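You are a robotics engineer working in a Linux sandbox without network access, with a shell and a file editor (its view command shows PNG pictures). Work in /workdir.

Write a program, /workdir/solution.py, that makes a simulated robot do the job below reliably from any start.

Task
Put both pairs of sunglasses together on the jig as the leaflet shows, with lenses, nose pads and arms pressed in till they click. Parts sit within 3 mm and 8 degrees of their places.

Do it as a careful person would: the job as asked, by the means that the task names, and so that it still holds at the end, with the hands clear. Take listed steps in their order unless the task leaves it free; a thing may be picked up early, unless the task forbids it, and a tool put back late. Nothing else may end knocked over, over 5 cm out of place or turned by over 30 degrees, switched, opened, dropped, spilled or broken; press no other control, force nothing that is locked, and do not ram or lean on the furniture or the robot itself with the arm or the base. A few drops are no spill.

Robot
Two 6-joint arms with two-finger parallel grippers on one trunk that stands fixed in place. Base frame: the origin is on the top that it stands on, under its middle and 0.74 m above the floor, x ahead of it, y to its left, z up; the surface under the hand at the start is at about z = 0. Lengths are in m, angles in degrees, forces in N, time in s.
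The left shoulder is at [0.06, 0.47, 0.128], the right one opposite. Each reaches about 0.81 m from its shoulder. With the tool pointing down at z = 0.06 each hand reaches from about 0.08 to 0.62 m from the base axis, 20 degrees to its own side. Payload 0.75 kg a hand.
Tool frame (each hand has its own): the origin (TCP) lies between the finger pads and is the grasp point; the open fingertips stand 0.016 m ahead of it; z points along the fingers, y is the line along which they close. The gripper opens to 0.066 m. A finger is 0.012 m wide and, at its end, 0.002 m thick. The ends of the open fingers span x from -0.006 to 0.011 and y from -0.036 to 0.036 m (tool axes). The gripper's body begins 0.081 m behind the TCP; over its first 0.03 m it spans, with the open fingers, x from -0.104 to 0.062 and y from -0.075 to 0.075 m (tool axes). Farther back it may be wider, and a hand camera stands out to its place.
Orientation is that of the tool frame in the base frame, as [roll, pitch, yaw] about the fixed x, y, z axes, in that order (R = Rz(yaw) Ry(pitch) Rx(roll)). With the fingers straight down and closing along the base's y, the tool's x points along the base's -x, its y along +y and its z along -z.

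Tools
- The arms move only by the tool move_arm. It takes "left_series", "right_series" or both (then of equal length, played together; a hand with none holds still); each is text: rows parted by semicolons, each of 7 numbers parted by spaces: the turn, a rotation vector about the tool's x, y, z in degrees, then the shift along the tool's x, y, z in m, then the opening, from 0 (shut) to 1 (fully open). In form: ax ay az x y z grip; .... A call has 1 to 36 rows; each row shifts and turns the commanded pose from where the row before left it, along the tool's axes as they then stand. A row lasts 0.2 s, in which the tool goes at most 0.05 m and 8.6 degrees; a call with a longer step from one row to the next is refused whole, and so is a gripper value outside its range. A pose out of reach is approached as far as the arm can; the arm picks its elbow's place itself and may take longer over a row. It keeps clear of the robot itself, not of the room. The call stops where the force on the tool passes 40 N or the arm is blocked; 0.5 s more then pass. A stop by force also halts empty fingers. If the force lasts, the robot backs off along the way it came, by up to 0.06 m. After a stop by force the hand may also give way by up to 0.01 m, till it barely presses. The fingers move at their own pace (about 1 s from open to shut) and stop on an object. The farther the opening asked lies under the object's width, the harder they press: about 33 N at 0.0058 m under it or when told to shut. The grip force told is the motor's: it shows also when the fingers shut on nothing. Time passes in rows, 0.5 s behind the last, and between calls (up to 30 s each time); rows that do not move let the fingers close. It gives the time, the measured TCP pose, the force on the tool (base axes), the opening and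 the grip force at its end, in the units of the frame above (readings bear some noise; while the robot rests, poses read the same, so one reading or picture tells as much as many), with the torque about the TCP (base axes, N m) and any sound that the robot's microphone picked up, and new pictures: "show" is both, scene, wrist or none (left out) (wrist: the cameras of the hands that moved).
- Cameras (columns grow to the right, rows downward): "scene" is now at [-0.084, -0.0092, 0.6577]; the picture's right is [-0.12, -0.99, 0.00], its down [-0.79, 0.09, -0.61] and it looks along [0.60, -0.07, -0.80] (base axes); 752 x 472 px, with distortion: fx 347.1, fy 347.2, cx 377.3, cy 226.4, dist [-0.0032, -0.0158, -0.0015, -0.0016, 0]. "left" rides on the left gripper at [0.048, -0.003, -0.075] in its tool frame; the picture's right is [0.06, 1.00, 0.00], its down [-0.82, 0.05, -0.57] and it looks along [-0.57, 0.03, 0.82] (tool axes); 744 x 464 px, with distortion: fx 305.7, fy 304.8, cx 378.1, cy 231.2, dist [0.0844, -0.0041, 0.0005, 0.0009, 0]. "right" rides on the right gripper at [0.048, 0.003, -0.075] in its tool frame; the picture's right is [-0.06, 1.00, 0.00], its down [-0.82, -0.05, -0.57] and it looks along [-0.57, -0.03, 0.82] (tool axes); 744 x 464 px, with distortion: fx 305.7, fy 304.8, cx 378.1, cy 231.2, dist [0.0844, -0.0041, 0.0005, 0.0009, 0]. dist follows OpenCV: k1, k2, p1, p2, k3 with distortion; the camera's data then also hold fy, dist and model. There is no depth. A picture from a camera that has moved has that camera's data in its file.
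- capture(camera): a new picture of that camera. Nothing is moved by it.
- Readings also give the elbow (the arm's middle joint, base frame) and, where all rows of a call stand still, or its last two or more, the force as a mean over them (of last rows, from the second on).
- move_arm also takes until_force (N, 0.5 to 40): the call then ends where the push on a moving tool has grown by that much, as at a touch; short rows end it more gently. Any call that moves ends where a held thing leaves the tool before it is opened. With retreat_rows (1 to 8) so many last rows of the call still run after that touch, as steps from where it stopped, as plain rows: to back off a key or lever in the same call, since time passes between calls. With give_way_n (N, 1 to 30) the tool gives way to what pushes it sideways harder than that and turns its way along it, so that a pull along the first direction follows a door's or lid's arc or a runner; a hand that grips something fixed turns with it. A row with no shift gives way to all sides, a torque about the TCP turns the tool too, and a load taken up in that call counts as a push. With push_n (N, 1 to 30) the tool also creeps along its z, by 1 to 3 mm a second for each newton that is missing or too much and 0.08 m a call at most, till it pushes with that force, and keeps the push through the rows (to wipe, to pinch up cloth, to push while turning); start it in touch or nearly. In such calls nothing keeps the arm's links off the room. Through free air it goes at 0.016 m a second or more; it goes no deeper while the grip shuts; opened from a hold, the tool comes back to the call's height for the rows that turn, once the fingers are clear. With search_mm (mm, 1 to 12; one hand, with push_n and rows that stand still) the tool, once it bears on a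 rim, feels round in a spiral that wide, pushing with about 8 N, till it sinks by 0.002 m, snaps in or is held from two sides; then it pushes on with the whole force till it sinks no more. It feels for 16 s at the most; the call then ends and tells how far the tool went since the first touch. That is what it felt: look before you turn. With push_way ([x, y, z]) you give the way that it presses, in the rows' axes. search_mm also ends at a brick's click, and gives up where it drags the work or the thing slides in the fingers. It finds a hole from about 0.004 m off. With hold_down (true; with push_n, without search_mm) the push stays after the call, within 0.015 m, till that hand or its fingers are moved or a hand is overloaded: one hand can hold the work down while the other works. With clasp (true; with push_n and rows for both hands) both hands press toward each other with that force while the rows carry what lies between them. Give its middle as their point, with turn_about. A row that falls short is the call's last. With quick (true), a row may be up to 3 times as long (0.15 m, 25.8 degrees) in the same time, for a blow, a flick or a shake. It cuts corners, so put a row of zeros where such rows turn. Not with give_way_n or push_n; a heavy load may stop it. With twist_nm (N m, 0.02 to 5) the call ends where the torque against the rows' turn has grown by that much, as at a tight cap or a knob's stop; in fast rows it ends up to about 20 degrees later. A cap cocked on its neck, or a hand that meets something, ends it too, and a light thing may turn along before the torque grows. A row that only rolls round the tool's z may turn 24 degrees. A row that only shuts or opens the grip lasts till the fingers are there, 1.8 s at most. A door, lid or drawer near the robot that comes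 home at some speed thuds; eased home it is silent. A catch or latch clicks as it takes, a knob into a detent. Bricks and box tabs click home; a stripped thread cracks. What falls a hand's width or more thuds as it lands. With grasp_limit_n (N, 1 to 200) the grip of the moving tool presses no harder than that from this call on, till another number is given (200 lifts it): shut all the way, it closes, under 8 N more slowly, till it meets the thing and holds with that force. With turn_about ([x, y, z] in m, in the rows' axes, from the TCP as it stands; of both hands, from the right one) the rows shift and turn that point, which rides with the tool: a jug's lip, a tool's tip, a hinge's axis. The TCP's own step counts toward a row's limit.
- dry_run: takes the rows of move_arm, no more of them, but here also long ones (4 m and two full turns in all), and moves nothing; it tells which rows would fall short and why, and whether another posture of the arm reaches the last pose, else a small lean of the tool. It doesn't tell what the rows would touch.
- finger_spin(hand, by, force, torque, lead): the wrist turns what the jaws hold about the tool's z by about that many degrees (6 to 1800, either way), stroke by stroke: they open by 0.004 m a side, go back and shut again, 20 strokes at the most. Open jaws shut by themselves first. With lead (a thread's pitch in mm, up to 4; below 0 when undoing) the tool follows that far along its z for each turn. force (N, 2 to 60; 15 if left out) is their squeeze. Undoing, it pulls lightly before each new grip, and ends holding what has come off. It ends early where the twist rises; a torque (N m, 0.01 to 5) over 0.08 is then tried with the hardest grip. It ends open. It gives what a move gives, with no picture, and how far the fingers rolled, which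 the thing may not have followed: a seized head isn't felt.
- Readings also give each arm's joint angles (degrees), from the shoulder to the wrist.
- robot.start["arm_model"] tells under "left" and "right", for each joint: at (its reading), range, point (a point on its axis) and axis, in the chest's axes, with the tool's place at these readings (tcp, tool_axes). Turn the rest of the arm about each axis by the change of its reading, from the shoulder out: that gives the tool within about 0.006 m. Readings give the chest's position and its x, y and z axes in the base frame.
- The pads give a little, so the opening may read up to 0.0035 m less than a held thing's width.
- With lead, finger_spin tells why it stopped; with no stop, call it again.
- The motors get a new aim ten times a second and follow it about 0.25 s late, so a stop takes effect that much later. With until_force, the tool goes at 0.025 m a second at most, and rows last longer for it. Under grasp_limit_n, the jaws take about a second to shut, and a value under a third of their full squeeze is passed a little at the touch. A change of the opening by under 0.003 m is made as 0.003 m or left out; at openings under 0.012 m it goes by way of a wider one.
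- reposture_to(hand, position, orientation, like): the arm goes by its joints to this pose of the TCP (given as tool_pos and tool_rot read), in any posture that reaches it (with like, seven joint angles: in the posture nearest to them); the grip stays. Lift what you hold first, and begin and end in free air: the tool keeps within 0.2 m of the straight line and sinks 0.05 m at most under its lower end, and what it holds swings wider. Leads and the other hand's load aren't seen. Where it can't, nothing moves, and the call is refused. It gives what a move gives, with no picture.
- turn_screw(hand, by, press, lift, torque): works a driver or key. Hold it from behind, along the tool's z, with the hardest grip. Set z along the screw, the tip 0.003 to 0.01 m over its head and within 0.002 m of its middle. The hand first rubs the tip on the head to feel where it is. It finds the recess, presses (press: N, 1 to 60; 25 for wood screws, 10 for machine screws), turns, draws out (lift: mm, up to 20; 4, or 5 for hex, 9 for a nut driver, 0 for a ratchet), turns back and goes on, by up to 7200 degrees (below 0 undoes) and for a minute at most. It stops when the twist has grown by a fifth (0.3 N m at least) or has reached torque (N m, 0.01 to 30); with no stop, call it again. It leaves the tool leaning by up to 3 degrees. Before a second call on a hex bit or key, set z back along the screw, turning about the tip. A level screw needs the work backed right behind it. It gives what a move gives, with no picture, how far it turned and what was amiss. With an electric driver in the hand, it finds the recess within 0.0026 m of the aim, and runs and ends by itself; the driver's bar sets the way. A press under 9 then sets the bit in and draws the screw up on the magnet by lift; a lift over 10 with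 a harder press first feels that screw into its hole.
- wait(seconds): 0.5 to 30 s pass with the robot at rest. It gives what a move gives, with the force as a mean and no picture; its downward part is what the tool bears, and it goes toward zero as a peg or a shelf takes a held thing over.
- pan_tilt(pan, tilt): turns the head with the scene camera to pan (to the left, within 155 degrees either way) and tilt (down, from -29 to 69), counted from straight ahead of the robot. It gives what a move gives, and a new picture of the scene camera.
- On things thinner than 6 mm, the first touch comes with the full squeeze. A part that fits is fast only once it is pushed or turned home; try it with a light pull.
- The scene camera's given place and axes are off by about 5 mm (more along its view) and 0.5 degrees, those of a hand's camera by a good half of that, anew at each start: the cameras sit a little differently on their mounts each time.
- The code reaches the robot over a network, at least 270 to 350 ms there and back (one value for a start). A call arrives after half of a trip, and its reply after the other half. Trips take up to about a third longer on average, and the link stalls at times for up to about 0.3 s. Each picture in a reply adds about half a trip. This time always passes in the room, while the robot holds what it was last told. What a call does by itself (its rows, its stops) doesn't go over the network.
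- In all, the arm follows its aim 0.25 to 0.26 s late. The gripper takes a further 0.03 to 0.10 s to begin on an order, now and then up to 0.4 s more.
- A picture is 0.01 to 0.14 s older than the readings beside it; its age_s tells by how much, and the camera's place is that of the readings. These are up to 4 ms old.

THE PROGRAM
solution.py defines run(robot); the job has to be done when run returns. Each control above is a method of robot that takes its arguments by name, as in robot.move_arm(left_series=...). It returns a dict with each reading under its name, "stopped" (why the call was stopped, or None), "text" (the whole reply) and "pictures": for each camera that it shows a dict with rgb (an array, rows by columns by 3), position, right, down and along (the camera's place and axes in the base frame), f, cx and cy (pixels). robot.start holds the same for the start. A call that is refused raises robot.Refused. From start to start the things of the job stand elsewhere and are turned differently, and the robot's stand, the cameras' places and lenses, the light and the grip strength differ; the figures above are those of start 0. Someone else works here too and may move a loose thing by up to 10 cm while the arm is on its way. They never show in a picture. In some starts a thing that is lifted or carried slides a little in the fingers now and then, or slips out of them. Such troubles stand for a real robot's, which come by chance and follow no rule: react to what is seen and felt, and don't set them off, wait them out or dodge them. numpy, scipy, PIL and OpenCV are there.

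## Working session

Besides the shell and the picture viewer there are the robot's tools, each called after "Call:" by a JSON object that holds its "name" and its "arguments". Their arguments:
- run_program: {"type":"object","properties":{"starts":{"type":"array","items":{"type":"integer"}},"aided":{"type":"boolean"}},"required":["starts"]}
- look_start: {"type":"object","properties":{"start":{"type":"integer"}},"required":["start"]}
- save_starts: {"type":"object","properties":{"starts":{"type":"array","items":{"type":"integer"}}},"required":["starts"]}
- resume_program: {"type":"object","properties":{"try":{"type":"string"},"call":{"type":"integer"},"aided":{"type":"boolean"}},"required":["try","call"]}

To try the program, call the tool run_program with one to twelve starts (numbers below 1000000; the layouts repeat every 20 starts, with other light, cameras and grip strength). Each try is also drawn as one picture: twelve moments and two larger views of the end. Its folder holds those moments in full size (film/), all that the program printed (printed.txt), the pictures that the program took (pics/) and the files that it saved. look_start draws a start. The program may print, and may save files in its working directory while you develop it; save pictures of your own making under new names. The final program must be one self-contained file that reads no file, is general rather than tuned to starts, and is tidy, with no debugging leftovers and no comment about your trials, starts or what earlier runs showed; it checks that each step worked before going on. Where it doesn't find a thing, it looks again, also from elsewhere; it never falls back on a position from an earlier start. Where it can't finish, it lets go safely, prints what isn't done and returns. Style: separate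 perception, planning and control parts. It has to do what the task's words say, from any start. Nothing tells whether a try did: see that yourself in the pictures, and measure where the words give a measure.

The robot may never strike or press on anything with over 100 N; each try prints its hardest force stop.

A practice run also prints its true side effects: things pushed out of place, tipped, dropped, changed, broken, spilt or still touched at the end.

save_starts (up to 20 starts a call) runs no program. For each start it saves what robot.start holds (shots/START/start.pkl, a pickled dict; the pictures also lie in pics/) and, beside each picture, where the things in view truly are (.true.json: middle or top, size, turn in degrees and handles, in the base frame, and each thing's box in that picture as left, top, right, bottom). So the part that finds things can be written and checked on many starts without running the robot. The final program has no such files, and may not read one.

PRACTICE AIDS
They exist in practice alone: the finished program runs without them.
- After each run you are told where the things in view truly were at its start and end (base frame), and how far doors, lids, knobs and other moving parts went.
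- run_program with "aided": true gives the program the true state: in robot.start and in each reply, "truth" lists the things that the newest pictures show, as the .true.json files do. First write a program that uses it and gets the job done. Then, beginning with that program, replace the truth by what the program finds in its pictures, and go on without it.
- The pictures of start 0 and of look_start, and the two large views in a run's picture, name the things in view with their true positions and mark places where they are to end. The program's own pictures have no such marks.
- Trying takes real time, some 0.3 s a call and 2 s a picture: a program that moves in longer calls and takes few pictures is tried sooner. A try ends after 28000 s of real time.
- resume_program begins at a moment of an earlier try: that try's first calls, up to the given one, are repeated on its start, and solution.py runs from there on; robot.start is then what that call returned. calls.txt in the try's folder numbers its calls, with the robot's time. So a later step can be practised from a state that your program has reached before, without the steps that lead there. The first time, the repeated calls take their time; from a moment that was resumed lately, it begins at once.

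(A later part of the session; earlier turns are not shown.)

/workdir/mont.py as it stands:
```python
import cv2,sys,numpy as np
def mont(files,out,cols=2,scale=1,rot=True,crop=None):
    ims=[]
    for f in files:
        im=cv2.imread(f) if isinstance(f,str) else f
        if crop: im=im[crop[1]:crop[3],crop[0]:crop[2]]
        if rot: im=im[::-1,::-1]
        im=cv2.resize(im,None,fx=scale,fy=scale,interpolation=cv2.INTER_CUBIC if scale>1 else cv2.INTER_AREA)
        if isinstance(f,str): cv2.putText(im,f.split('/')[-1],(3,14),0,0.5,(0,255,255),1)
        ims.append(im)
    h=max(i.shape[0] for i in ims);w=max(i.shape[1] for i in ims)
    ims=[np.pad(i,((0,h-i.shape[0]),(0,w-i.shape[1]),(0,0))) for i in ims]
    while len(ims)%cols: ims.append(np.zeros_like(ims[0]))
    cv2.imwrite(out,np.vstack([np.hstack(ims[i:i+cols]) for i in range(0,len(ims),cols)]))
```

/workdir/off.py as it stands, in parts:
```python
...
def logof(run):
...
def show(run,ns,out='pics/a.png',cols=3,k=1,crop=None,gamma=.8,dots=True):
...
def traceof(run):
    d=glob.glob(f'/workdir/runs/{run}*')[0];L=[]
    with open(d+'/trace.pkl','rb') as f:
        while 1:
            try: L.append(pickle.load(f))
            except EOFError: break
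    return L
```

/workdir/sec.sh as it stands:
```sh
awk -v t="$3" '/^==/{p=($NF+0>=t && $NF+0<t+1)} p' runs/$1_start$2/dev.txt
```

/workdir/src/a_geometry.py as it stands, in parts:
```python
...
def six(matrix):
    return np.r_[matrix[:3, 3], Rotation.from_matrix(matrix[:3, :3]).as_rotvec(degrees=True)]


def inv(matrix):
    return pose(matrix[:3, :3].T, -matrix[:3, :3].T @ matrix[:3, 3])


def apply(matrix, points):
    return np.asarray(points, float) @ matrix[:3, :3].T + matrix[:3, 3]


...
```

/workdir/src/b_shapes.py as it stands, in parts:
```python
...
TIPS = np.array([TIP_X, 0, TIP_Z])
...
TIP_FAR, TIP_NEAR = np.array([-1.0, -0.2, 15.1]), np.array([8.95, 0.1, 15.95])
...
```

```bash
cd /workdir && cat > /tmp/a.py <<'E'
exec(open('off.py').read())
show('040_start103',[41,42,43,44],'pics/a.png',2)
show('040_start109',[41,42,43,87],'pics/b.png',2)
for run,ns in (('040_start103',[39,41,42,43]),('040_start109',[39,41,42,43,85,87,88])):
    L=logof(run)
    for n in ns:
        e=[e for e in L if e['n']==n][0]
        print(run,n,e['time'],six(e['tool']).round(1))
        for t in e['truth']:
            if 'board' in t['name'] or 'arm' in t['name'] or 'tray' in t['name']: print('    ',t['name'],{k:v for k,v in t.items() if k not in('name','box','size')})
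E
python /tmp/a.py | cut -c1-220 | head -90
```

```text
040_start103 39 428.1 [336.8 311.7 114.  -23.7 130.4  14. ]
     tortoiseshell sunglasses arm {'centre': [0.346, 0.397, 0.08], 'yaw': -66.0, 'tilt': 1, 'foot_top_z': [0.009, 0.15]}
     tortoiseshell sunglasses arm {'centre': [0.374, 0.334, 0.08], 'yaw': -66.0, 'tilt': 1, 'foot_top_z': [0.009, 0.15]}
     coral sunglasses arm {'centre': [0.27, -0.267, 0.08], 'yaw': -60.0, 'tilt': 1, 'foot_top_z': [0.009, 0.15]}
     coral sunglasses arm {'centre': [0.304, -0.328, 0.08], 'yaw': -60.0, 'tilt': 1, 'foot_top_z': [0.009, 0.15]}
     tortoiseshell parts board {'centre': [0.312, 0.344, 0.022], 'yaw': -66.0, 'tilt': 0, 'foot_top_z': [0.0, 0.044]}
     coral parts board {'centre': [0.242, -0.324, 0.022], 'yaw': -60.0, 'tilt': 0, 'foot_top_z': [0.0, 0.044]}
040_start103 41 440.7 [382.1 334.7  71.5 -25.  128.3  13.9]
     tortoiseshell sunglasses arm {'centre': [0.346, 0.397, 0.08], 'yaw': -66.0, 'tilt': 1, 'foot_top_z': [0.009, 0.15]}
     tortoiseshell sunglasses arm {'centre': [0.374, 0.334, 0.08], 'yaw': -66.0, 'tilt': 1, 'foot_top_z': [0.009, 0.15]}
     coral sunglasses arm {'centre': [0.27, -0.267, 0.08], 'yaw': -60.0, 'tilt': 1, 'foot_top_z': [0.009, 0.15]}
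     coral sunglasses arm {'centre': [0.304, -0.328, 0.08], 'yaw': -60.0, 'tilt': 1, 'foot_top_z': [0.009, 0.15]}
     tortoiseshell parts board {'centre': [0.312, 0.344, 0.022], 'yaw': -66.0, 'tilt': 0, 'foot_top_z': [0.0, 0.044]}
     coral parts board {'centre': [0.242, -0.324, 0.022], 'yaw': -60.0, 'tilt': 0, 'foot_top_z': [0.0, 0.044]}
040_start103 42 460.4 [380.3 337.1 103.5 -23.  129.7  15.9]
     tortoiseshell sunglasses arm {'centre': [0.338, 0.4, 0.107], 'yaw': -66.0, 'tilt': 5, 'foot_top_z': [0.036, 0.178]}
     tortoiseshell sunglasses arm {'centre': [0.371, 0.336, 0.113], 'yaw': -66.0, 'tilt': 1, 'foot_top_z': [0.043, 0.183]}
     coral sunglasses arm {'centre': [0.27, -0.267, 0.08], 'yaw': -60.0, 'tilt': 1, 'foot_top_z': [0.009, 0.15]}
     coral sunglasses arm {'centre': [0.304, -0.328, 0.08], 'yaw': -60.0, 'tilt': 1, 'foot_top_z': [0.009, 0.15]}
     tortoiseshell parts board {'centre': [0.308, 0.347, 0.048], 'yaw': -66.0, 'tilt': 3, 'foot_top_z': [0.02, 0.075]}
     coral parts board {'centre': [0.242, -0.324, 0.022], 'yaw': -60.0, 'tilt': 0, 'foot_top_z': [0.0, 0.044]}
040_start103 43 480.9 [244.5  47.9 127.4   5.4 131.7  12.5]
     tortoiseshell sunglasses arm {'centre': [0.288, 0.127, 0.103], 'yaw': -72.0, 'tilt': 13, 'foot_top_z': [0.032, 0.175]}
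     tortoiseshell sunglasses arm {'centre': [0.31, 0.061, 0.11], 'yaw': -72.0, 'tilt': 12, 'foot_top_z': [0.039, 0.181]}
     coral sunglasses arm {'centre': [0.27, -0.267, 0.08], 'yaw': -60.0, 'tilt': 1, 'foot_top_z': [0.009, 0.15]}
     coral sunglasses arm {'centre': [0.304, -0.328, 0.08], 'yaw': -60.0, 'tilt': 1, 'foot_top_z': [0.009, 0.15]}
     tortoiseshell parts board {'centre': [0.261, 0.074, 0.043], 'yaw': -72.0, 'tilt': 10, 'foot_top_z': [0.0, 0.085]}
     coral parts board {'centre': [0.242, -0.324, 0.022], 'yaw': -60.0, 'tilt': 0, 'foot_top_z': [0.0, 0.044]}
040_start109 39 436.7 [183.6 129.4 118.7  -1.3 129.6  -0.8]
     tortoiseshell sunglasses arm {'centre': [0.231, 0.197, 0.079], 'yaw': -91.0, 'tilt': 2, 'foot_top_z': [0.009, 0.15]}
     tortoiseshell sunglasses arm {'centre': [0.23, 0.125, 0.079], 'yaw': -91.0, 'tilt': 2, 'foot_top_z': [0.009, 0.15]}
     coral sunglasses arm {'centre': [0.359, -0.361, 0.08], 'yaw': -70.0, 'tilt': 1, 'foot_top_z': [0.009, 0.15]}
     coral sunglasses arm {'centre': [0.383, -0.426, 0.08], 'yaw': -70.0, 'tilt': 1, 'foot_top_z': [0.009, 0.15]}
     tortoiseshell parts board {'centre': [0.179, 0.162, 0.022], 'yaw': -91.0, 'tilt': 0, 'foot_top_z': [0.0, 0.044]}
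     coral parts board {'centre': [0.322, -0.412, 0.022], 'yaw': -70.0, 'tilt': 0, 'foot_top_z': [0.0, 0.044]}
040_start109 41 457.2 [230.2 116.6  71.6  -1.4 129.5  -1.7]
     tortoiseshell sunglasses arm {'centre': [0.231, 0.197, 0.079], 'yaw': -91.0, 'tilt': 2, 'foot_top_z': [0.009, 0.15]}
     tortoiseshell sunglasses arm {'centre': [0.23, 0.125, 0.079], 'yaw': -91.0, 'tilt': 2, 'foot_top_z': [0.009, 0.15]}
     coral sunglasses arm {'centre': [0.359, -0.361, 0.08], 'yaw': -70.0, 'tilt': 1, 'foot_top_z': [0.009, 0.15]}
     coral sunglasses arm {'centre': [0.383, -0.426, 0.08], 'yaw': -70.0, 'tilt': 1, 'foot_top_z': [0.009, 0.15]}
     tortoiseshell parts board {'centre': [0.179, 0.162, 0.022], 'yaw': -91.0, 'tilt': 0, 'foot_top_z': [0.0, 0.044]}
     coral parts board {'centre': [0.322, -0.412, 0.022], 'yaw': -70.0, 'tilt': 0, 'foot_top_z': [0.0, 0.044]}
040_start109 42 481.1 [230.2 120.2  99.   -0.7 130.8  -0.2]
     tortoiseshell sunglasses arm {'centre': [0.224, 0.2, 0.107], 'yaw': -90.0, 'tilt': 5, 'foot_top_z': [0.036, 0.178]}
     tortoiseshell sunglasses arm {'centre': [0.228, 0.127, 0.109], 'yaw': -90.0, 'tilt': 2, 'foot_top_z': [0.038, 0.179]}
     coral sunglasses arm {'centre': [0.359, -0.361, 0.08], 'yaw': -70.0, 'tilt': 1, 'foot_top_z': [0.009, 0.15]}
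     coral sunglasses arm {'centre': [0.383, -0.426, 0.08], 'yaw': -70.0, 'tilt': 1, 'foot_top_z': [0.009, 0.15]}
     tortoiseshell parts board {'centre': [0.176, 0.164, 0.046], 'yaw': -90.0, 'tilt': 3, 'foot_top_z': [0.019, 0.073]}
     coral parts board {'centre': [0.322, -0.412, 0.022], 'yaw': -70.0, 'tilt': 0, 'foot_top_z': [0.0, 0.044]}
040_start109 43 487.7 [252.5 -84.1 110.5  -2.9 129.9   2.1]
     tortoiseshell sunglasses arm {'centre': [0.245, -0.008, 0.117], 'yaw': -89.0, 'tilt': 6, 'foot_top_z': [0.046, 0.188]}
     tortoiseshell sunglasses arm {'centre': [0.251, -0.08, 0.119], 'yaw': -89.0, 'tilt': 3, 'foot_top_z': [0.049, 0.189]}
     coral sunglasses arm {'centre': [0.359, -0.361, 0.08], 'yaw': -70.0, 'tilt': 1, 'foot_top_z': [0.009, 0.15]}
     coral sunglasses arm {'centre': [0.383, -0.426, 0.08], 'yaw': -70.0, 'tilt': 1, 'foot_top_z': [0.009, 0.15]}
     tortoiseshell parts board {'centre': [0.199, -0.043, 0.056], 'yaw': -89.0, 'tilt': 4, 'foot_top_z': [0.026, 0.085]}
     coral parts board {'centre': [0.322, -0.412, 0.022], 'yaw': -70.0, 'tilt': 0, 'foot_top_z': [0.0, 0.044]}
040_start109 85 953.7 [ 318.7 -376.3  114.5  -19.2  133.    12. ]
     tortoiseshell sunglasses arm {'centre': [0.309, 0.491, 0.019], 'yaw': -87.0, 'tilt': 99, 'foot_top_z': [-0.009, 0.047]}
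     tortoiseshell sunglasses arm {'centre': [0.264, 0.434, 0.261], 'yaw': -93.0, 'tilt': 29, 'foot_top_z': [0.192, 0.33]}
     coral sunglasses arm {'centre': [0.358, -0.361, 0.08], 'yaw': -70.0, 'tilt': 1, 'foot_top_z': [0.009, 0.15]}
     coral sunglasses arm {'centre': [0.382, -0.427, 0.08], 'yaw': -70.0, 'tilt': 1, 'foot_top_z': [0.009, 0.15]}
     coral parts board {'centre': [0.321, -0.412, 0.022], 'yaw': -70.0, 'tilt': 0, 'foot_top_z': [0.0, 0.044]}
     tortoiseshell parts board {'centre': [0.265, 0.453, 0.081], 'yaw': -87.0, 'tilt': 102, 'foot_top_z': [-0.007, 0.168]}
040_start109 87 971.0 [ 362.3 -361.6   64.   -19.2  133.    10.8]
     tortoiseshell sunglasses arm {'centre': [0.309, 0.491, 0.019], 'yaw': -87.0, 'tilt': 99, 'foot_top_z': [-0.009, 0.047]}
     tortoiseshell sunglasses arm {'centre': [0.264, 0.434, 0.261], 'yaw': -93.0, 'tilt': 29, 'foot_top_z': [0.192, 0.33]}
     coral sunglasses arm {'centre': [0.358, -0.361, 0.08], 'yaw': -70.0, 'tilt': 1, 'foot_top_z': [0.009, 0.15]}
     coral sunglasses arm {'centre': [0.382, -0.427, 0.08], 'yaw': -70.0, 'tilt': 1, 'foot_top_z': [0.009, 0.15]}
     coral parts board {'centre': [0.321, -0.412, 0.022], 'yaw': -70.0, 'tilt': 0, 'foot_top_z': [0.0, 0.044]}
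     tortoiseshell parts board {'centre': [0.265, 0.453, 0.081], 'yaw': -87.0, 'tilt': 102, 'foot_top_z': [-0.007, 0.168]}
040_start109 88 1043.7 [ 202.1 -184.7  162.4   -2.7  135.    -4.1]
     tortoiseshell sunglasses arm {'centre': [0.309, 0.491, 0.019], 'yaw': -87.0, 'tilt': 99, 'foot_top_z': [-0.009, 0.047]}
     tortoiseshell sunglasses arm {'centre': [0.264, 0.434, 0.261], 'yaw': -93.0, 'tilt': 29, 'foot_top_z': [0.192, 0.33]}
     coral sunglasses arm {'centre': [0.225, -0.269, 0.095], 'yaw': -154.0, 'tilt': 10, 'foot_top_z': [0.026, 0.165]}
     coral sunglasses arm {'centre': [0.163, -0.3, 0.085], 'yaw': -154.0, 'tilt': 10, 'foot_top_z': [0.016, 0.155]}
     coral parts board {'centre': [0.18, -0.233, 0.034], 'yaw': -154.0, 'tilt': 8, 'foot_top_z': [0.0, 0.067]}
     tortoiseshell parts board {'centre': [0.265, 0.453, 0.081], 'yaw': -87.0, 'tilt': 102, 'foot_top_z': [-0.007, 0.168]}
```

```bash
cd /workdir && cat > /tmp/a.py <<'E'
exec(open('off.py').read())
import re
for d in sorted(glob.glob('runs/040*'))+sorted(glob.glob('runs/037*')):
    run=d[5:]
    try: L=logof(run)
    except Exception as e: continue
    for i,e in enumerate(L):
        if e['name']=='held' and L[i-1]['name']=='part' and len(e['shape'].points)>500:
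            p=L[i-1]; nm='tortoiseshell' if e['side']=='left' else 'coral'
            f=lambda q:[t for t in q['truth'] if t['name'].startswith(nm) and 'front' in t['name']]
            h=inv(e['pose'])@e['tool']
            nxt=L[i+1]['name'] if i+1<len(L) else None
            tips=apply(h,[TIP_FAR,TIP_NEAR])
            print(run,e['n'],e['side'][0],nxt,'open %.1f'%e['opening'],'tips',tips.round(1).tolist(),'pitch %.0f'%np.degrees(np.arccos(-h[2,2])),'dz %.1f'%(e['tool'][2,3]-p['tool'][2,3]),[(t['centre'][2],t['tilt'],t['foot_top_z']) for t in f(e)])
E
python /tmp/a.py | cut -c1-220; sh sec.sh 040 108 4 | cut -c1-170; grep -n "grip strength\|strength" runs/040_start108/*.txt | head
```

```text
040_start102 6 l held open 54.0 tips [[-0.2, 28.0, 0.1], [0.0, 38.0, 0.1]] pitch 5 dz 8.6 [(0.036, 1, [0.03, 0.042])]
040_start102 66 r gone open 54.0 tips [[-0.1, 28.2, -0.9], [0.1, 38.2, -0.8]] pitch 5 dz 9.5 [(0.037, 1, [0.031, 0.043])]
040_start103 6 l held open 54.0 tips [[-0.3, 28.7, -1.1], [-0.0, 38.7, -1.0]] pitch 5 dz 7.8 [(0.035, 1, [0.029, 0.041])]
040_start104 6 l held open 54.1 tips [[-0.3, 28.4, -0.2], [0.0, 38.4, -0.1]] pitch 5 dz 8.6 [(0.035, 1, [0.029, 0.041])]
040_start104 68 r gone open 54.1 tips [[-0.2, 27.1, -1.1], [0.2, 37.1, -1.1]] pitch 5 dz 9.4 [(0.037, 1, [0.03, 0.043])]
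040_start106 6 l held open 54.0 tips [[-0.2, 28.9, 0.6], [0.1, 38.7, -1.1]] pitch 5 dz 8.0 [(0.035, 1, [0.029, 0.041])]
040_start106 79 r held open 54.0 tips [[-0.1, 28.3, -0.6], [0.2, 38.3, -0.7]] pitch 5 dz 9.6 [(0.037, 1, [0.03, 0.043])]
040_start108 6 l gone open 54.1 tips [[-1.9, 29.0, -0.2], [1.7, 38.3, -0.1]] pitch 6 dz 6.3 [(0.033, 1, [0.027, 0.039])]
040_start108 14 r held open 54.1 tips [[-1.9, 28.7, 0.0], [1.8, 38.0, -0.0]] pitch 5 dz 12.0 [(0.038, 0, [0.032, 0.044])]
040_start109 6 l held open 54.0 tips [[-0.3, 28.4, -0.4], [0.1, 38.4, -0.3]] pitch 6 dz 8.7 [(0.035, 0, [0.029, 0.041])]
040_start109 54 r held open 54.0 tips [[-0.2, 28.8, -0.5], [0.2, 38.7, -0.4]] pitch 5 dz 10.6 [(0.037, 0, [0.031, 0.043])]
040_start111 6 l held open 54.1 tips [[-0.2, 28.9, -0.4], [0.1, 38.8, -0.4]] pitch 5 dz 8.9 [(0.036, 0, [0.03, 0.042])]
040_start114 6 l held open 54.2 tips [[-0.2, 28.8, 0.5], [0.1, 38.6, -1.3]] pitch 5 dz 11.9 [(0.037, 0, [0.032, 0.043])]
037_start102 6 l held open 54.0 tips [[-0.3, 28.1, -0.8], [-0.0, 38.1, -0.7]] pitch 5 dz 8.2 [(0.036, 1, [0.03, 0.042])]
037_start102 174 r held open 54.0 tips [[-0.1, 28.5, -0.0], [0.1, 38.5, 0.0]] pitch 5 dz 8.5 [(0.036, 0, [0.03, 0.042])]
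037_start103 6 l held open 54.0 tips [[-0.3, 27.9, 0.3], [0.0, 37.8, 0.4]] pitch 5 dz 9.1 [(0.036, 1, [0.03, 0.042])]
037_start103 83 r held open 54.0 tips [[-0.2, 28.7, -0.3], [0.2, 38.7, -0.2]] pitch 5 dz 11.4 [(0.038, 0, [0.032, 0.044])]
037_start104 6 l held open 54.1 tips [[-0.2, 27.7, -0.3], [0.0, 37.7, -0.2]] pitch 5 dz 9.9 [(0.037, 1, [0.031, 0.043])]
037_start104 46 r held open 54.1 tips [[-0.1, 28.4, -0.2], [0.2, 38.4, -0.2]] pitch 5 dz 10.7 [(0.037, 1, [0.031, 0.044])]
037_start106 6 l held open 54.0 tips [[-0.2, 28.9, 1.0], [0.2, 38.7, -0.7]] pitch 5 dz 8.6 [(0.036, 1, [0.03, 0.042])]
037_start106 103 r held open 54.0 tips [[-0.2, 27.6, -0.3], [0.2, 37.6, -0.2]] pitch 5 dz 9.8 [(0.036, 1, [0.03, 0.042])]
037_start108 6 l held open 54.1 tips [[-2.1, 28.6, -0.1], [1.6, 37.9, 0.1]] pitch 6 dz 5.4 [(0.033, 1, [0.027, 0.039])]
037_start108 65 r held open 54.1 tips [[-1.9, 28.8, -0.2], [1.7, 38.1, -0.2]] pitch 5 dz 11.3 [(0.037, 0, [0.032, 0.043])]
037_start109 6 l held open 54.0 tips [[-0.2, 28.3, -0.6], [0.1, 38.3, -0.4]] pitch 6 dz 7.5 [(0.035, 0, [0.029, 0.041])]
037_start109 130 r held open 54.0 tips [[-0.1, 28.4, -0.0], [0.2, 38.4, -0.0]] pitch 5 dz 9.9 [(0.036, 1, [0.03, 0.043])]
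037_start111 6 l held open 54.1 tips [[-0.2, 28.8, -0.5], [0.1, 38.8, -0.4]] pitch 5 dz 7.7 [(0.036, 1, [0.03, 0.042])]
037_start111 140 r held open 54.1 tips [[0.2, -29.0, 0.6], [-0.1, -38.9, -1.0]] pitch 5 dz 10.4 [(0.036, 1, [0.03, 0.043])]
037_start112 6 l held open 54.5 tips [[-0.4, 27.0, -0.3], [-0.0, 37.0, -0.3]] pitch 5 dz 9.6 [(0.036, 0, [0.03, 0.042])]
037_start112 75 r held open 54.5 tips [[1.5, -29.9, 0.5], [-2.3, -39.0, -1.3]] pitch 6 dz 9.3 [(0.037, 1, [0.03, 0.043])]
037_start114 6 l held open 54.1 tips [[-0.3, 29.0, 0.7], [-0.0, 38.8, -1.0]] pitch 5 dz 9.8 [(0.037, 0, [0.032, 0.043])]
037_start114 71 r held open 54.1 tips [[-1.9, 29.2, 1.1], [1.8, 37.9, -2.3]] pitch 15 dz 9.6 [(0.037, 0, [0.031, 0.043])]
037_start115 6 l held open 54.0 tips [[-0.4, 27.7, 0.3], [0.1, 37.7, 0.5]] pitch 6 dz 9.3 [(0.037, 0, [0.031, 0.043])]
037_start115 56 r held open 54.0 tips [[1.6, 28.4, -0.5], [-1.5, 38.0, -0.5]] pitch 5 dz 12.5 [(0.039, 1, [0.032, 0.046])]
== tortoiseshell front [0. 0. 0.] 4.7
    1 jig    0.85 426 [ 2.6  -1.73  1.12 -0.97 -0.96 -1.47]
    2 board  0.89 967 [ 5.77 -4.94  1.06 -1.24 -0.98 -1.22]
   plan [18.4  4.   0.   0. ]
    3 board  0.87 612 [-2.07  2.08  1.39  0.1   0.83 -0.13]
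    3 part   0.83 281 [ 0.02 -0.06 -0.1  -0.09  0.02  0.03]
    4 board  0.91 551 [-0.54  1.01 -0.15 -0.21  0.1   0.05]
    4 part   0.87 332 [-0.   -0.04 -0.08 -0.05  0.05 -0.02]
   settle 2 5s [-0.31  0.66] 2.71 [ 0.43  0.35 -0.06] [-0.3 -0.2]
   settle 3 6s [-0.98  0.33] 2.21 [ 0.13 -0.05 -0.18] [-0.12  0.08]
    5 board  0.87 466 [-0.32  0.49 -0.03 -0.04  0.12 -0.1 ]
    5 part   0.87 355 [ 0.04 -0.04 -0.11 -0.09  0.01 -0.03]
   settle 1 2s [-0.19 -0.47] 0.44 [-0.22 -0.32 -0.31] [-0.09  0.01]
   grip 54.1 [ 0.53  0.87 -0.27  0.16  0.3  -0.29] [ 0.16  0.25 -0.29 -0.11 -0.    0.1 ]
    6 held   0.87 350 [-0.07  0.41  0.24 -0.45  0.14 -0.55]
!! 66.3 stopped in row 3 (left hand): the held thing left the tool; the commanded pose is now the measured one []
tortoiseshell front: stopped in row 3 (left hand): the held thing left the tool; the commanded pose is now the measured one
tortoiseshell front: the front is lost
    7 gone   0.00   0 [0. 0. 0. 0. 0. 0.]
    8 scene  0.00   0 [0. 0. 0. 0. 0. 0.]
```

View /workdir/pics/a.png

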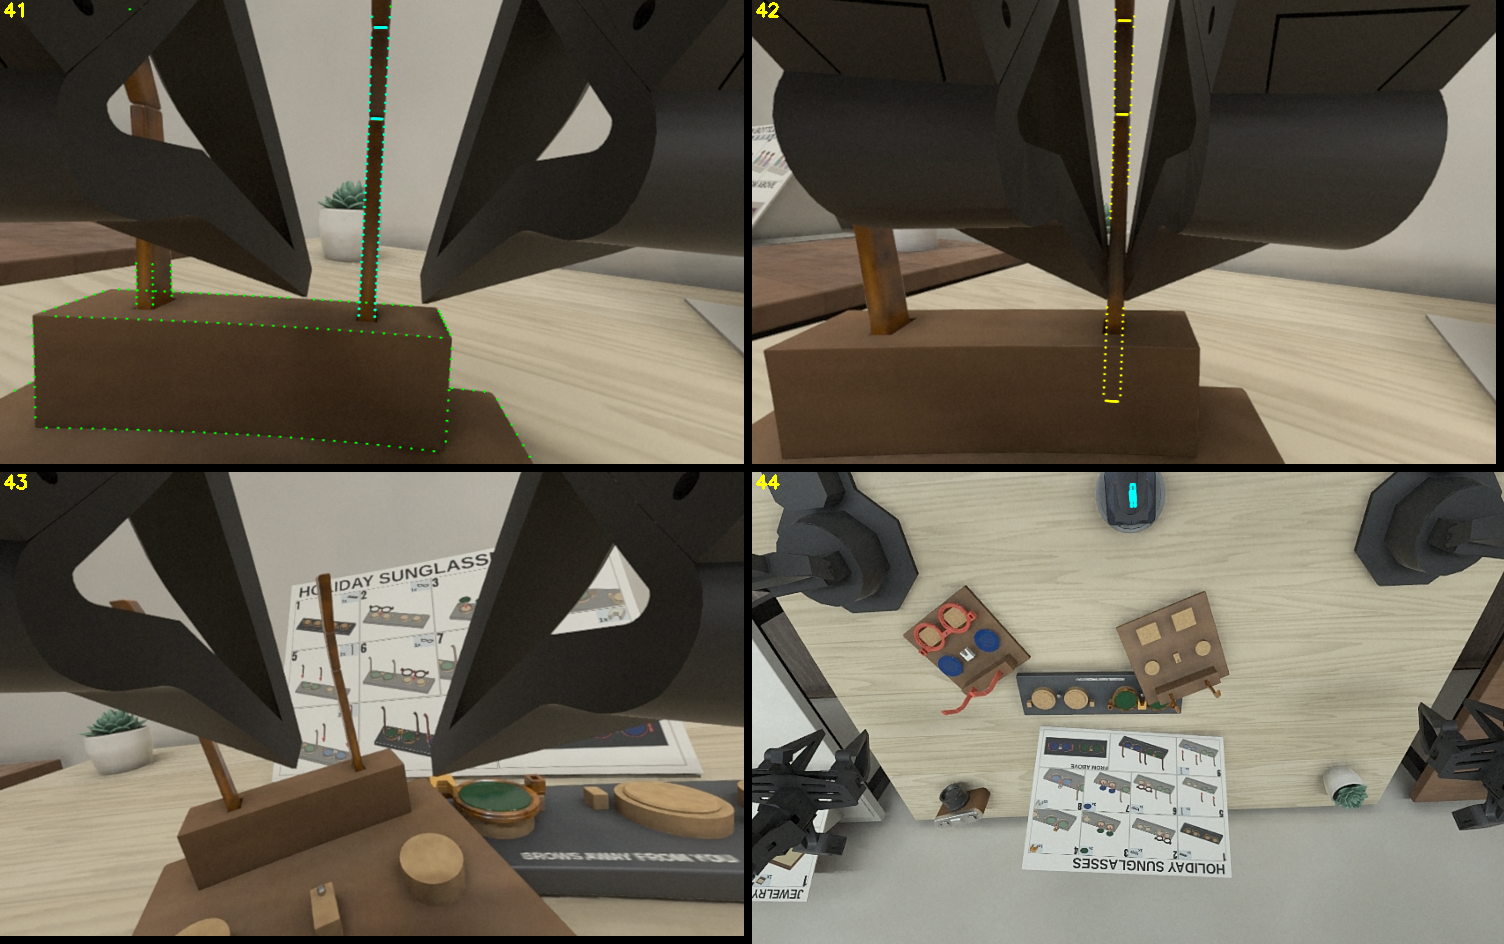

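```bash
cd /workdir && for r in runs/0[34]*; do [ -f $r/dev.txt ] && awk -v r=$r '/^==/{p=$2" "$3; t=$NF; last=""} /SLID|left the tool; the commanded pose is now the measured one \[|not between/{print r,p,t,"after:",substr(last,1,14),"|",substr($0,1,130)} !/SLID/{last=$0}' $r/dev.txt; done | cut -c6-220 | grep -v 037_ | head -50; cat > /tmp/a.py <<'E'
exec(open('off.py').read())
for run,t in (('040_start102',855.8),('040_start104',788.5),('040_start108',66.3)):
    for e in traceof(run):
        if t-9<e['t']<t+3: print(run,e['t'],e['side'],e['pose'][:3,3].round(1),e['opening'],e['force'])
    L=logof(run)
    for e in L:
        if abs(e['time']-t)<15 and e['name'] in('part','held','gone'): print(e['n'],e['name'],[(x['centre'],x['yaw'],x['tilt']) for x in e['truth'] if 'front' in x['name']])
E
python /tmp/a.py
```

```text
040_start102 tortoiseshell lens 123.7 after:    16 front  0 |    SLID 0.8870967741935484 55 0.967741935483871 60 [ 0.06  0.02 -0.49 -1.04 -1.83  0.05]
040_start102 coral front 9.8 after:    66 held   0 | !! 855.8 stopped in row 4 (right hand): the held thing left the tool; the commanded pose is now the measured one []
040_start103 tortoiseshell lens 122.2 after:    16 front  0 |    SLID 0.8709677419354839 54 0.9523809523809523 60 [ 0.12  0.01 -0.17  0.88 -0.84 -0.02]
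040_start103 tortoiseshell arm 422.3 after:    -> held 461 | tortoiseshell arm: the arm is not between the fingers
040_start104 tortoiseshell lens 246.4 after:    way -8 |    SLID 0.703125 45 0.796875 51 [-0.03  0.05  0.24 -1.2   2.36  0.07]
040_start104 tortoiseshell arm 587.1 after:    settle 1 2s |    SLID 0.8699186991869918 107 1.0 122 [ 0.29 -0.01  0.04 -0.   -1.22  0.03]
040_start104 coral front 9.4 after:    -> held 787 | !! 788.5 stopped in row 1 (right hand): the held thing left the tool; the commanded pose is now the measured one []
040_start106 coral lens 1061.3 after:    90 front  0 |    SLID 0.8387096774193549 52 0.9365079365079365 59 [ -1.09   0.27  -0.09  -4.53 -24.33  -0.78]
040_start106 coral nose 1363.4 after:    settle 7 17 |    SLID 0.7962962962962963 43 0.9272727272727272 51 [-0.29 -0.02 -2.1   0.01  0.53  0.01]
040_start106 coral arm 1569.5 after:    grip 4.0 [- |    SLID 0.8790322580645161 109 0.9747899159663865 116 [ 1.74 -0.04  1.26  0.09 -0.76 -0.2 ]
040_start108 tortoiseshell front 4.7 after:     6 held   0 | !! 66.3 stopped in row 3 (left hand): the held thing left the tool; the commanded pose is now the measured one []
040_start108 coral nose 384.7 after:    -> held 431 |    SLID 0.8297872340425532 39 1.0 49 [ 0.38  0.   -2.44  0.14 -0.52 -0.12]
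040_start109 tortoiseshell arm 430.2 after:    round 0.802 |    SLID 0.46774193548387094 58 0.7087378640776699 73 [ 12.9    0.05   1.29   0.14 -17.39  -0.06]
040_start109 tortoiseshell arm 430.2 after:    round 0.803 |    SLID 0.7549019607843137 77 0.8775510204081632 86 [ 9.69  0.12  1.56  0.1  -7.76 -0.05]
040_start109 coral arm 947.7 after: !! 1024.5 None | !! 1031.3 stopped in row 14 (right hand): the held thing left the tool; the commanded pose is now the measured one []
040_start111 tortoiseshell lens 114.9 after:    -> held 150 |    SLID 0.8709677419354839 54 1.0 62 [ 0.05  0.11 -0.12 -1.3  -0.99 -0.01]
040_start111 tortoiseshell arm 745.5 after:    settle 1 3s |    SLID 0.803921568627451 82 0.9142857142857143 96 [ 0.39  0.03 -2.76  0.01  1.31  0.07]
040_start111 tortoiseshell arm 745.5 after:    push 32 [   |    SLID 0.6698113207547169 71 0.8137254901960784 83 [ 6.84  0.25  0.41  0.3  -6.9   0.19]
040_start111 tortoiseshell arm 745.5 after:    settle 4 15 |    SLID 0.7961165048543689 82 0.9207920792079208 93 [ 4.85 -0.09  0.33 -0.16 -3.51  0.11]
040_start111 tortoiseshell arm 745.5 after:    settle 3 10 |    SLID 0.8333333333333334 85 1.0 100 [ 3.21  0.01  0.6  -0.02 -1.9   0.08]
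040_start102 846.9 right [ 246.9 -275.2   34.5] 66.0 [ 0.61  1.12 -1.16]
040_start102 848.6 right [ 248.5 -275.5   35.1] 66.0 [ 1.67  1.64 -0.16]
040_start102 850.5 right [ 248.4 -275.7   35. ] 54.0 [2.02 2.09 0.91]
040_start102 852.0 right [ 246.8 -276.3   45.9] 54.0 [ 0.1  0.3 -3.5]
040_start102 853.2 right [ 247.  -275.9   46.4] 54.0 [ 0.4   0.33 -4.35]
040_start102 855.8 right [ 244.5 -280.    90.8] 0.0 [ 0.2 -0.5  0.3]
040_start102 856.8 right [ 244.5 -280.    90.7] 0.0 [-0.6 -0.5  1.2]
66 held [([0.35, 0.084, 0.036], -89.0, 0), ([0.243, -0.308, 0.037], -99.0, 1)]
67 gone [([0.35, 0.084, 0.036], -89.0, 0), ([0.241, -0.307, 0.026], -99.0, 0)]
040_start104 780.7 right [ 256.3 -401.7   34.8] 66.0 [ 1.1   0.17 -0.76]
040_start104 782.7 right [ 256.3 -402.7   34.7] 54.1 [-0.4  -0.14 -0.19]
040_start104 784.1 right [ 253.9 -401.5   45.8] 54.1 [-0.2 -0.7 -4.4]
040_start104 785.3 right [ 254.2 -401.4   46.1] 54.1 [ 0.01 -0.17 -4.21]
040_start104 787.3 right [ 256.2 -404.    91.1] 54.1 [ 0.3  0.8 -3.1]
040_start104 788.5 right [ 255.3 -399.3   92.9] 0.0 [ 1.1 -0.3 -1.3]
040_start104 789.5 right [ 255.2 -399.2   93. ] 0.0 [-1.4 -0.6 -2. ]
67 part [([0.2, -0.015, 0.036], -90.0, 0), ([0.258, -0.427, 0.026], -86.0, 0)]
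68 held [([0.2, -0.015, 0.036], -90.0, 0), ([0.256, -0.427, 0.037], -86.0, 1)]
69 gone [([0.2, -0.015, 0.036], -90.0, 0), ([0.265, -0.416, 0.026], -81.0, 0)]
040_start108 57.5 left [320.6 229.8  35.2] 66.0 [ 1.42 -1.41  1.57]
040_start108 59.1 left [320.9 230.2  35.1] 66.0 [ 0.33 -0.48 -0.25]
040_start108 61.0 left [321.1 230.4  35.4] 54.1 [ 0.31 -0.19  0.01]
040_start108 62.4 left [318.8 232.2  41.9] 54.1 [-0.2  0.3 -4.3]
040_start108 63.6 left [319.1 232.2  43.1] 54.1 [ 0.28 -0.17 -4.52]
040_start108 66.3 left [319.9 229.2  87.6] 0.0 [-0.4  0.1 -0.5]
040_start108 67.3 left [319.9 229.2  87.6] 0.0 [-1.1  0.2 -0.7]
5 part [([0.34, 0.211, 0.026], -52.0, 0), ([0.208, -0.409, 0.026], -97.0, 0)]
6 held [([0.339, 0.214, 0.033], -52.0, 1), ([0.208, -0.409, 0.026], -97.0, 0)]
7 gone [([0.338, 0.22, 0.026], -51.0, 0), ([0.208, -0.409, 0.026], -97.0, 0)]
```

```bash
cd /workdir && grep -A16 "== coral front" runs/040_start103/dev.txt | cut -c1-150; grep -A16 "== coral front" runs/040_start111/dev.txt | cut -c1-150; sh sec.sh 040 109 394 | cut -c1-150; cat > /tmp/a.py <<'E'
exec(open('off.py').read())
show('040_start103',[53,54],'pics/a1.png',2)
show('040_start111',[123,124],'pics/a2.png',2)
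show('040_start109',[35,36],'pics/a3.png',2)
cv2.imwrite('pics/a.png',np.vstack([cv2.imread(f'pics/a{i}.png') for i in (1,2,3)]))
E
python /tmp/a.py
```

```text
== coral front [0. 0. 0.] 9.3
   50 jig    0.67 481 [ 18.7  -59.56  -0.57   0.98  -1.74   0.57]
   51 board  0.93 1024 [16.85  6.49 -1.41 -0.33 -2.09  2.57]
   plan [19.2  0.   0.   0. ]
   52 board  0.90 649 [-3.24  1.19  1.7   0.25  0.64  0.04]
   52 part   0.89 323 [ 0.01 -0.03 -0.14 -0.15 -0.03 -0.03]
   53 board  0.88 578 [-1.4   0.12  0.01 -0.03  0.01  0.06]
   53 part   0.86 348 [ 0.01 -0.04 -0.14 -0.12 -0.06 -0.03]
   settle 1 2s [-0.21 -0.99] 2.99 [-1.29  0.89  0.23] [-0.44 -0.43]
   settle 3 5s [-0.71  0.21] 1.71 [-0.74  0.41  0.17] [ 0.1  -0.36]
   54 board  0.49 297 [-1.46  0.33  0.03  0.05  0.2   0.03]
   54 board  0.84  65 [-1.4   0.32  0.11  0.05  0.29  0.11]
   54 part   0.35 148 [ 0.31  0.02  0.55 -0.47 -0.01 -0.41]
   54 loose  0.44 193 [-2.44 -6.82 -4.08 -0.67 -1.68 -2.72]
coral front: the front is not where it was
   55 gone   0.00   0 [0. 0. 0. 0. 0. 0.]
   56 scene  0.00   0 [0. 0. 0. 0. 0. 0.]
== coral front [0. 0. 0.] 7.7
  120 jig    0.59 339 [ 0.85  0.67  6.06 -1.75 -2.67  1.83]
  120 jig    0.81 340 [ 0.77  0.68  6.17 -1.7  -2.68  1.87]
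  121 board  0.95 1030 [ 8.14 -2.64 11.38 -2.26 -2.17  2.  ]
   plan [17.8  7.   0.   0. ]
  122 board  0.85 771 [-8.61  4.51 -0.39  0.04  1.02  0.91]
  122 part   0.85 362 [ 0.02  0.06 -0.15  0.19  0.03 -0.07]
  123 board  0.83 639 [-2.41  2.69  0.37  0.23  0.25  0.48]
  123 part   0.84 361 [-0.02  0.06 -0.11  0.1  -0.01 -0.04]
   settle 1 2s [-0.69 -1.16] 3.16 [-0.76  0.43 -0.21] [-0.6  -0.37]
   settle 3 5s [-0.53 -0.01] 1.37 [ 0.37 -0.3   0.74] [-0.27 -0.28]
  124 board  0.45 292 [-1.94  1.5   0.61  0.23  0.06  0.32]
  124 board  0.75  60 [-1.98  2.19  0.54  0.18  0.15  0.31]
  124 part   0.34 150 [-0.1  -0.28  0.04  0.26 -0.14  1.01]
  124 loose  0.39 177 [-0.43  7.52 -1.81 -0.69 -3.25  4.22]
coral front: the front is not where it was
  125 gone   0.00   0 [0. 0. 0. 0. 0. 0.]
== tortoiseshell nose pad [11.   0.   4.9] 394.0
   plan [14.34  2.    0.    0.  ]
   34 board  0.51 194 [ -3.4  -27.77   0.22   2.07  -2.41   0.61]
   34 board  0.97 148 [ -7.66 -33.69   4.72  -2.21  -1.36  -3.  ]
   34 part   0.41  31 [-0.06 -0.09 -0.   -0.01 -0.01  0.4 ]
   34 loose  0.85  55 [  8.18   1.3  -21.55   1.92   0.98  -0.88]
   35 loose  0.66  57 [ 0.29 -4.   -2.97 -1.8  -0.15  0.45]
   settle 1 2s [1.15 0.59] 3.54 [0.97 0.16 0.29] [-0.25  0.2 ]
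   settle 3 6s [-0.22  2.57] 10.65 [0.96 0.85 0.7 ] [-1.3  -0.56]
   36 loose  0.55  51 [-2.88  1.51  2.5   0.06 -0.41 -0.38]
tortoiseshell nose pad: the nose pad is not where it was
   37 gone   0.00   0 [0. 0. 0. 0. 0. 0.]
   38 scene  0.00   0 [0. 0. 0. 0. 0. 0.]
```

View /workdir/pics/a.png

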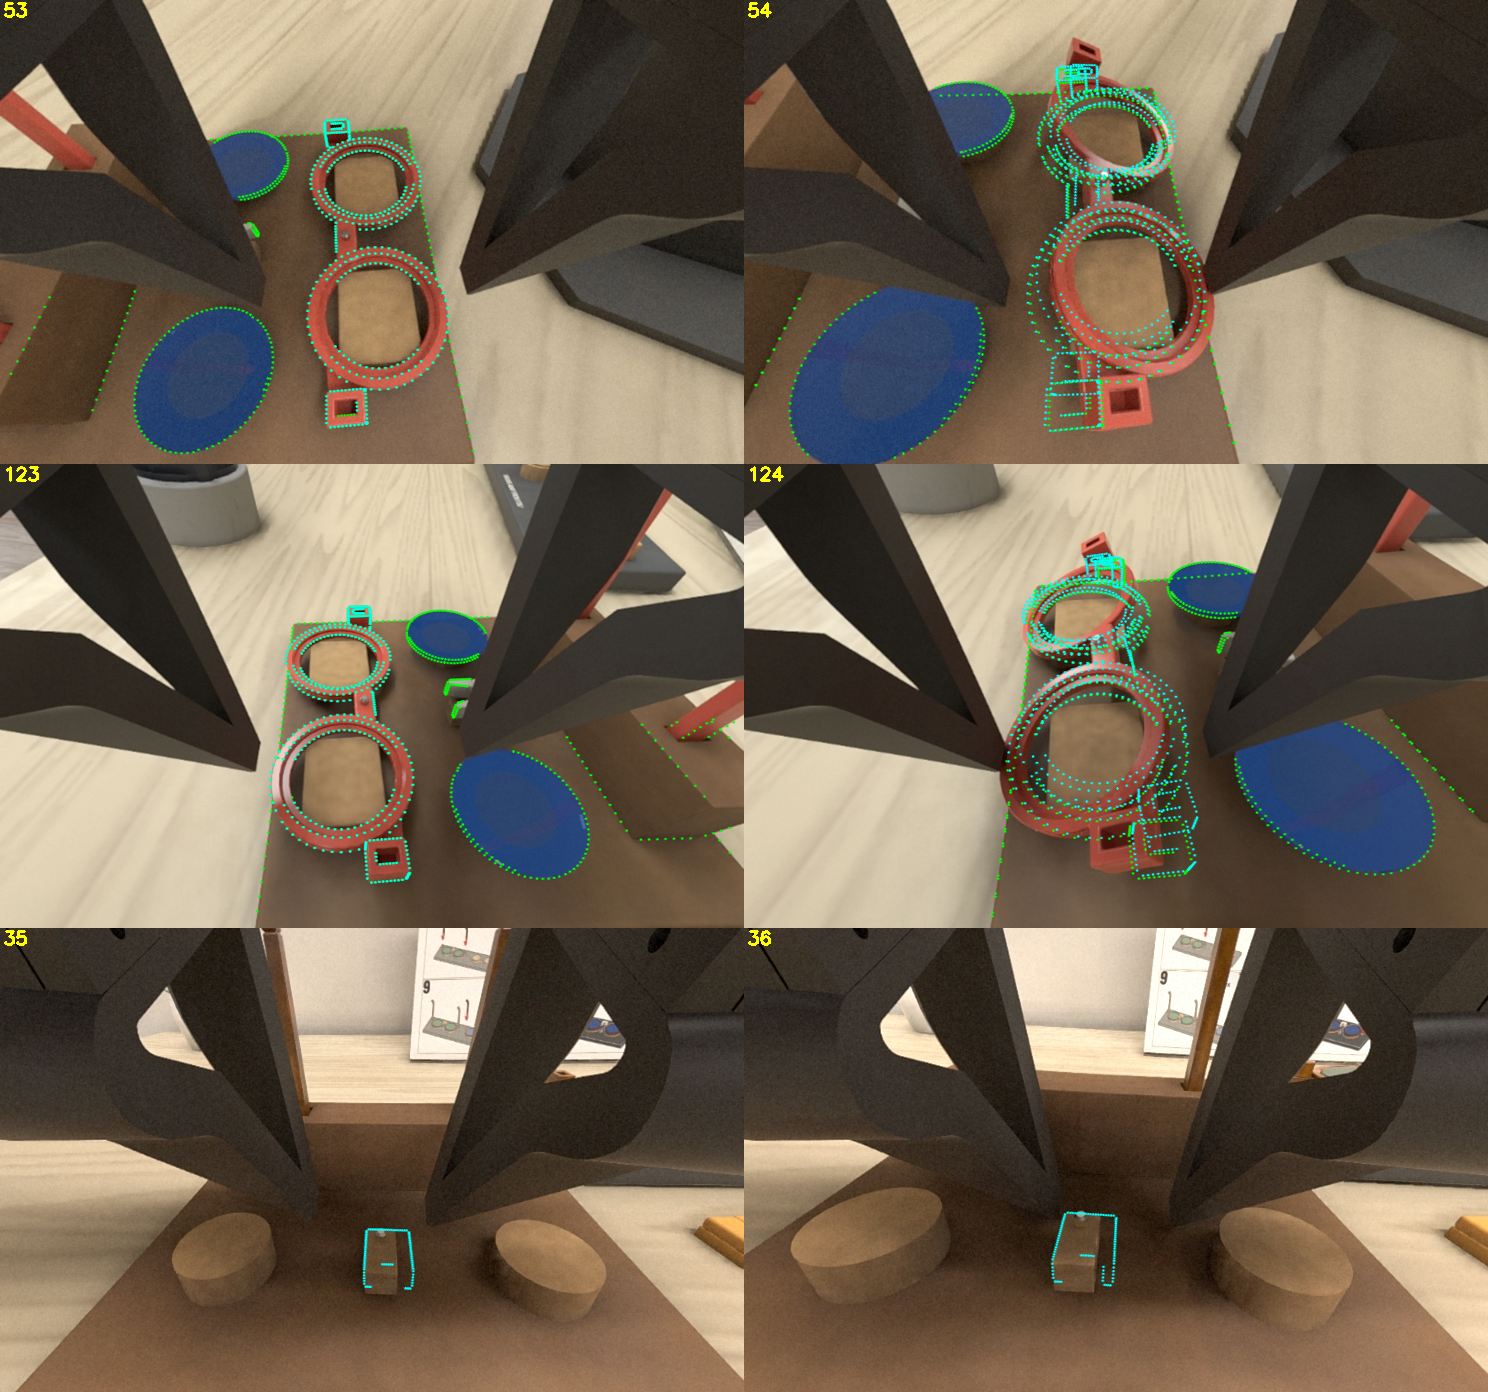

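```bash
cd /workdir && cat > /tmp/a.py <<'E'
exec(open('off.py').read())
for run,a,b in (('040_start103',53,54),('040_start111',123,124)):
    L=logof(run);ea=[e for e in L if e['n']==a and e['name']=='part'][0];eb=[e for e in L if e['n']==b][0]
    for e in traceof(run):
        if ea['time']-.1<e['t']<eb['time']+.1 and e['side']==ea['side']: print(run,e['t'],apply(inv(ea['pose'])@e['pose'],TIPS).round(1),'aim',apply(inv(ea['pose'])@e['aim'],TIPS).round(1),e['lead'].round(2),e['force'])
L=logof('040_start109');last=None
for e in L:
    if e['n']>38: break
    s=[(x['name'][14:],x['centre'],x['yaw'],x['tilt']) for x in e['truth'] if x['name'].startswith('tort') and ('board' in x['name']) or 'orange' in x['name']]
    if s!=last: print(e['n'],e['time'],s)
    last=s
E
python /tmp/a.py
```

```text
040_start103 597.2 [ 4.1 32.2 29.1] aim [ 4.  31.8 27.6] [ 0.29  1.   -0.44 -0.49  0.42  0.38] [-0.28 -0.4   2.89]
040_start103 599.2 [ 5.7 33.9 21.9] aim [ 3.4 32.9 18.5] [ 0.12  0.79  0.15 -0.3   0.    0.12] [-0.6 -0.6  2.7]
040_start103 600.9 [ 2.2 33.2 17.4] aim [ 0.8 31.9 15.8] [-0.    0.82 -0.31 -0.38  0.63  0.15] [-0.32 -0.2   2.3 ]
040_start103 602.4 [ 6.7 34.3  9. ] aim [ 3.6 34.1  5.8] [ 0.38  0.56  0.31 -0.3  -0.1   0.22] [-0.4 -0.6  2.7]
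040_start103 604.0 [ 4.5 34.2  3. ] aim [ 1.4 33.4  0.4] [ 0.28  0.67  0.06 -0.43  0.34  0.45] [ 0.33 -0.55  2.77]
040_start103 605.7 [ 2.5 33.5  2.2] aim [-0.4 32.  -0.4] [ 0.03  0.61  0.11 -0.36  0.3   0.45] [1.03 1.68 1.06]
040_start103 607.4 [ 1.5 33.2  1.1] aim [-1.1 32.8 -1.1] [ 0.4   0.74 -0.07 -0.45  0.39  0.64] [ 0.13 -0.75  1.65]
040_start103 608.6 [ 1.3 33.1  1. ] aim [-1.1 32.8 -1.1] [ 0.42  0.68 -0.05 -0.48  0.32  0.69] [-0.08 -1.19  1.55]
040_start111 1527.4 [  6.8 -38.8  29.2] aim [  4.  -36.2  27.8] [ 0.13  0.25  0.11  1.08 -0.22 -0.83] [0.32 0.06 2.75]
040_start111 1529.3 [  6.2 -34.6  20.9] aim [  2.6 -32.7  19.2] [ 0.04  0.28  0.17  1.26 -0.08 -0.96] [0.5 0.6 2.8]
040_start111 1531.0 [  2.  -33.2  17.6] aim [ -1.5 -31.7  16.3] [ 0.    0.25  0.1   1.2   0.13 -0.68] [0.42 0.4  2.72]
040_start111 1532.4 [  6.1 -33.1   8.1] aim [  2.7 -31.5   6.7] [ 0.09  0.23  0.13  1.1  -0.01 -0.56] [ 0.3 -0.2  2.7]
040_start111 1534.1 [  1.9 -32.5   2.4] aim [ -1.1 -31.1   1.1] [ 0.04  0.23  0.14  1.06 -0.04 -0.52] [0.04 0.06 2.26]
040_start111 1535.8 [  1.6 -32.6   2.2] aim [ -0.7 -30.8   0.9] [-0.01  0.41 -0.06  1.06  0.02 -0.52] [-0.53 -0.04  1.59]
040_start111 1537.5 [  1.  -33.3   0.9] aim [ -1.3 -31.4  -0.1] [ 0.01  0.2   0.05  1.07 -0.09 -0.6 ] [-0.18 -0.27  1.68]
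040_start111 1538.7 [  0.9 -33.3   0.8] aim [ -1.3 -31.4  -0.1] [ 0.01  0.21  0.02  1.07 -0.06 -0.61] [-0.06 -0.28  1.14]
1 23.3 [('d', [0.195, 0.19, 0.025], -88.0, 0), ('parts board', [0.187, 0.19, 0.022], -88.0, 0)]
27 286.5 [('d', [0.211, 0.025, 0.005], 5.0, 0), ('parts board', [0.179, 0.162, 0.022], -91.0, 0)]
```

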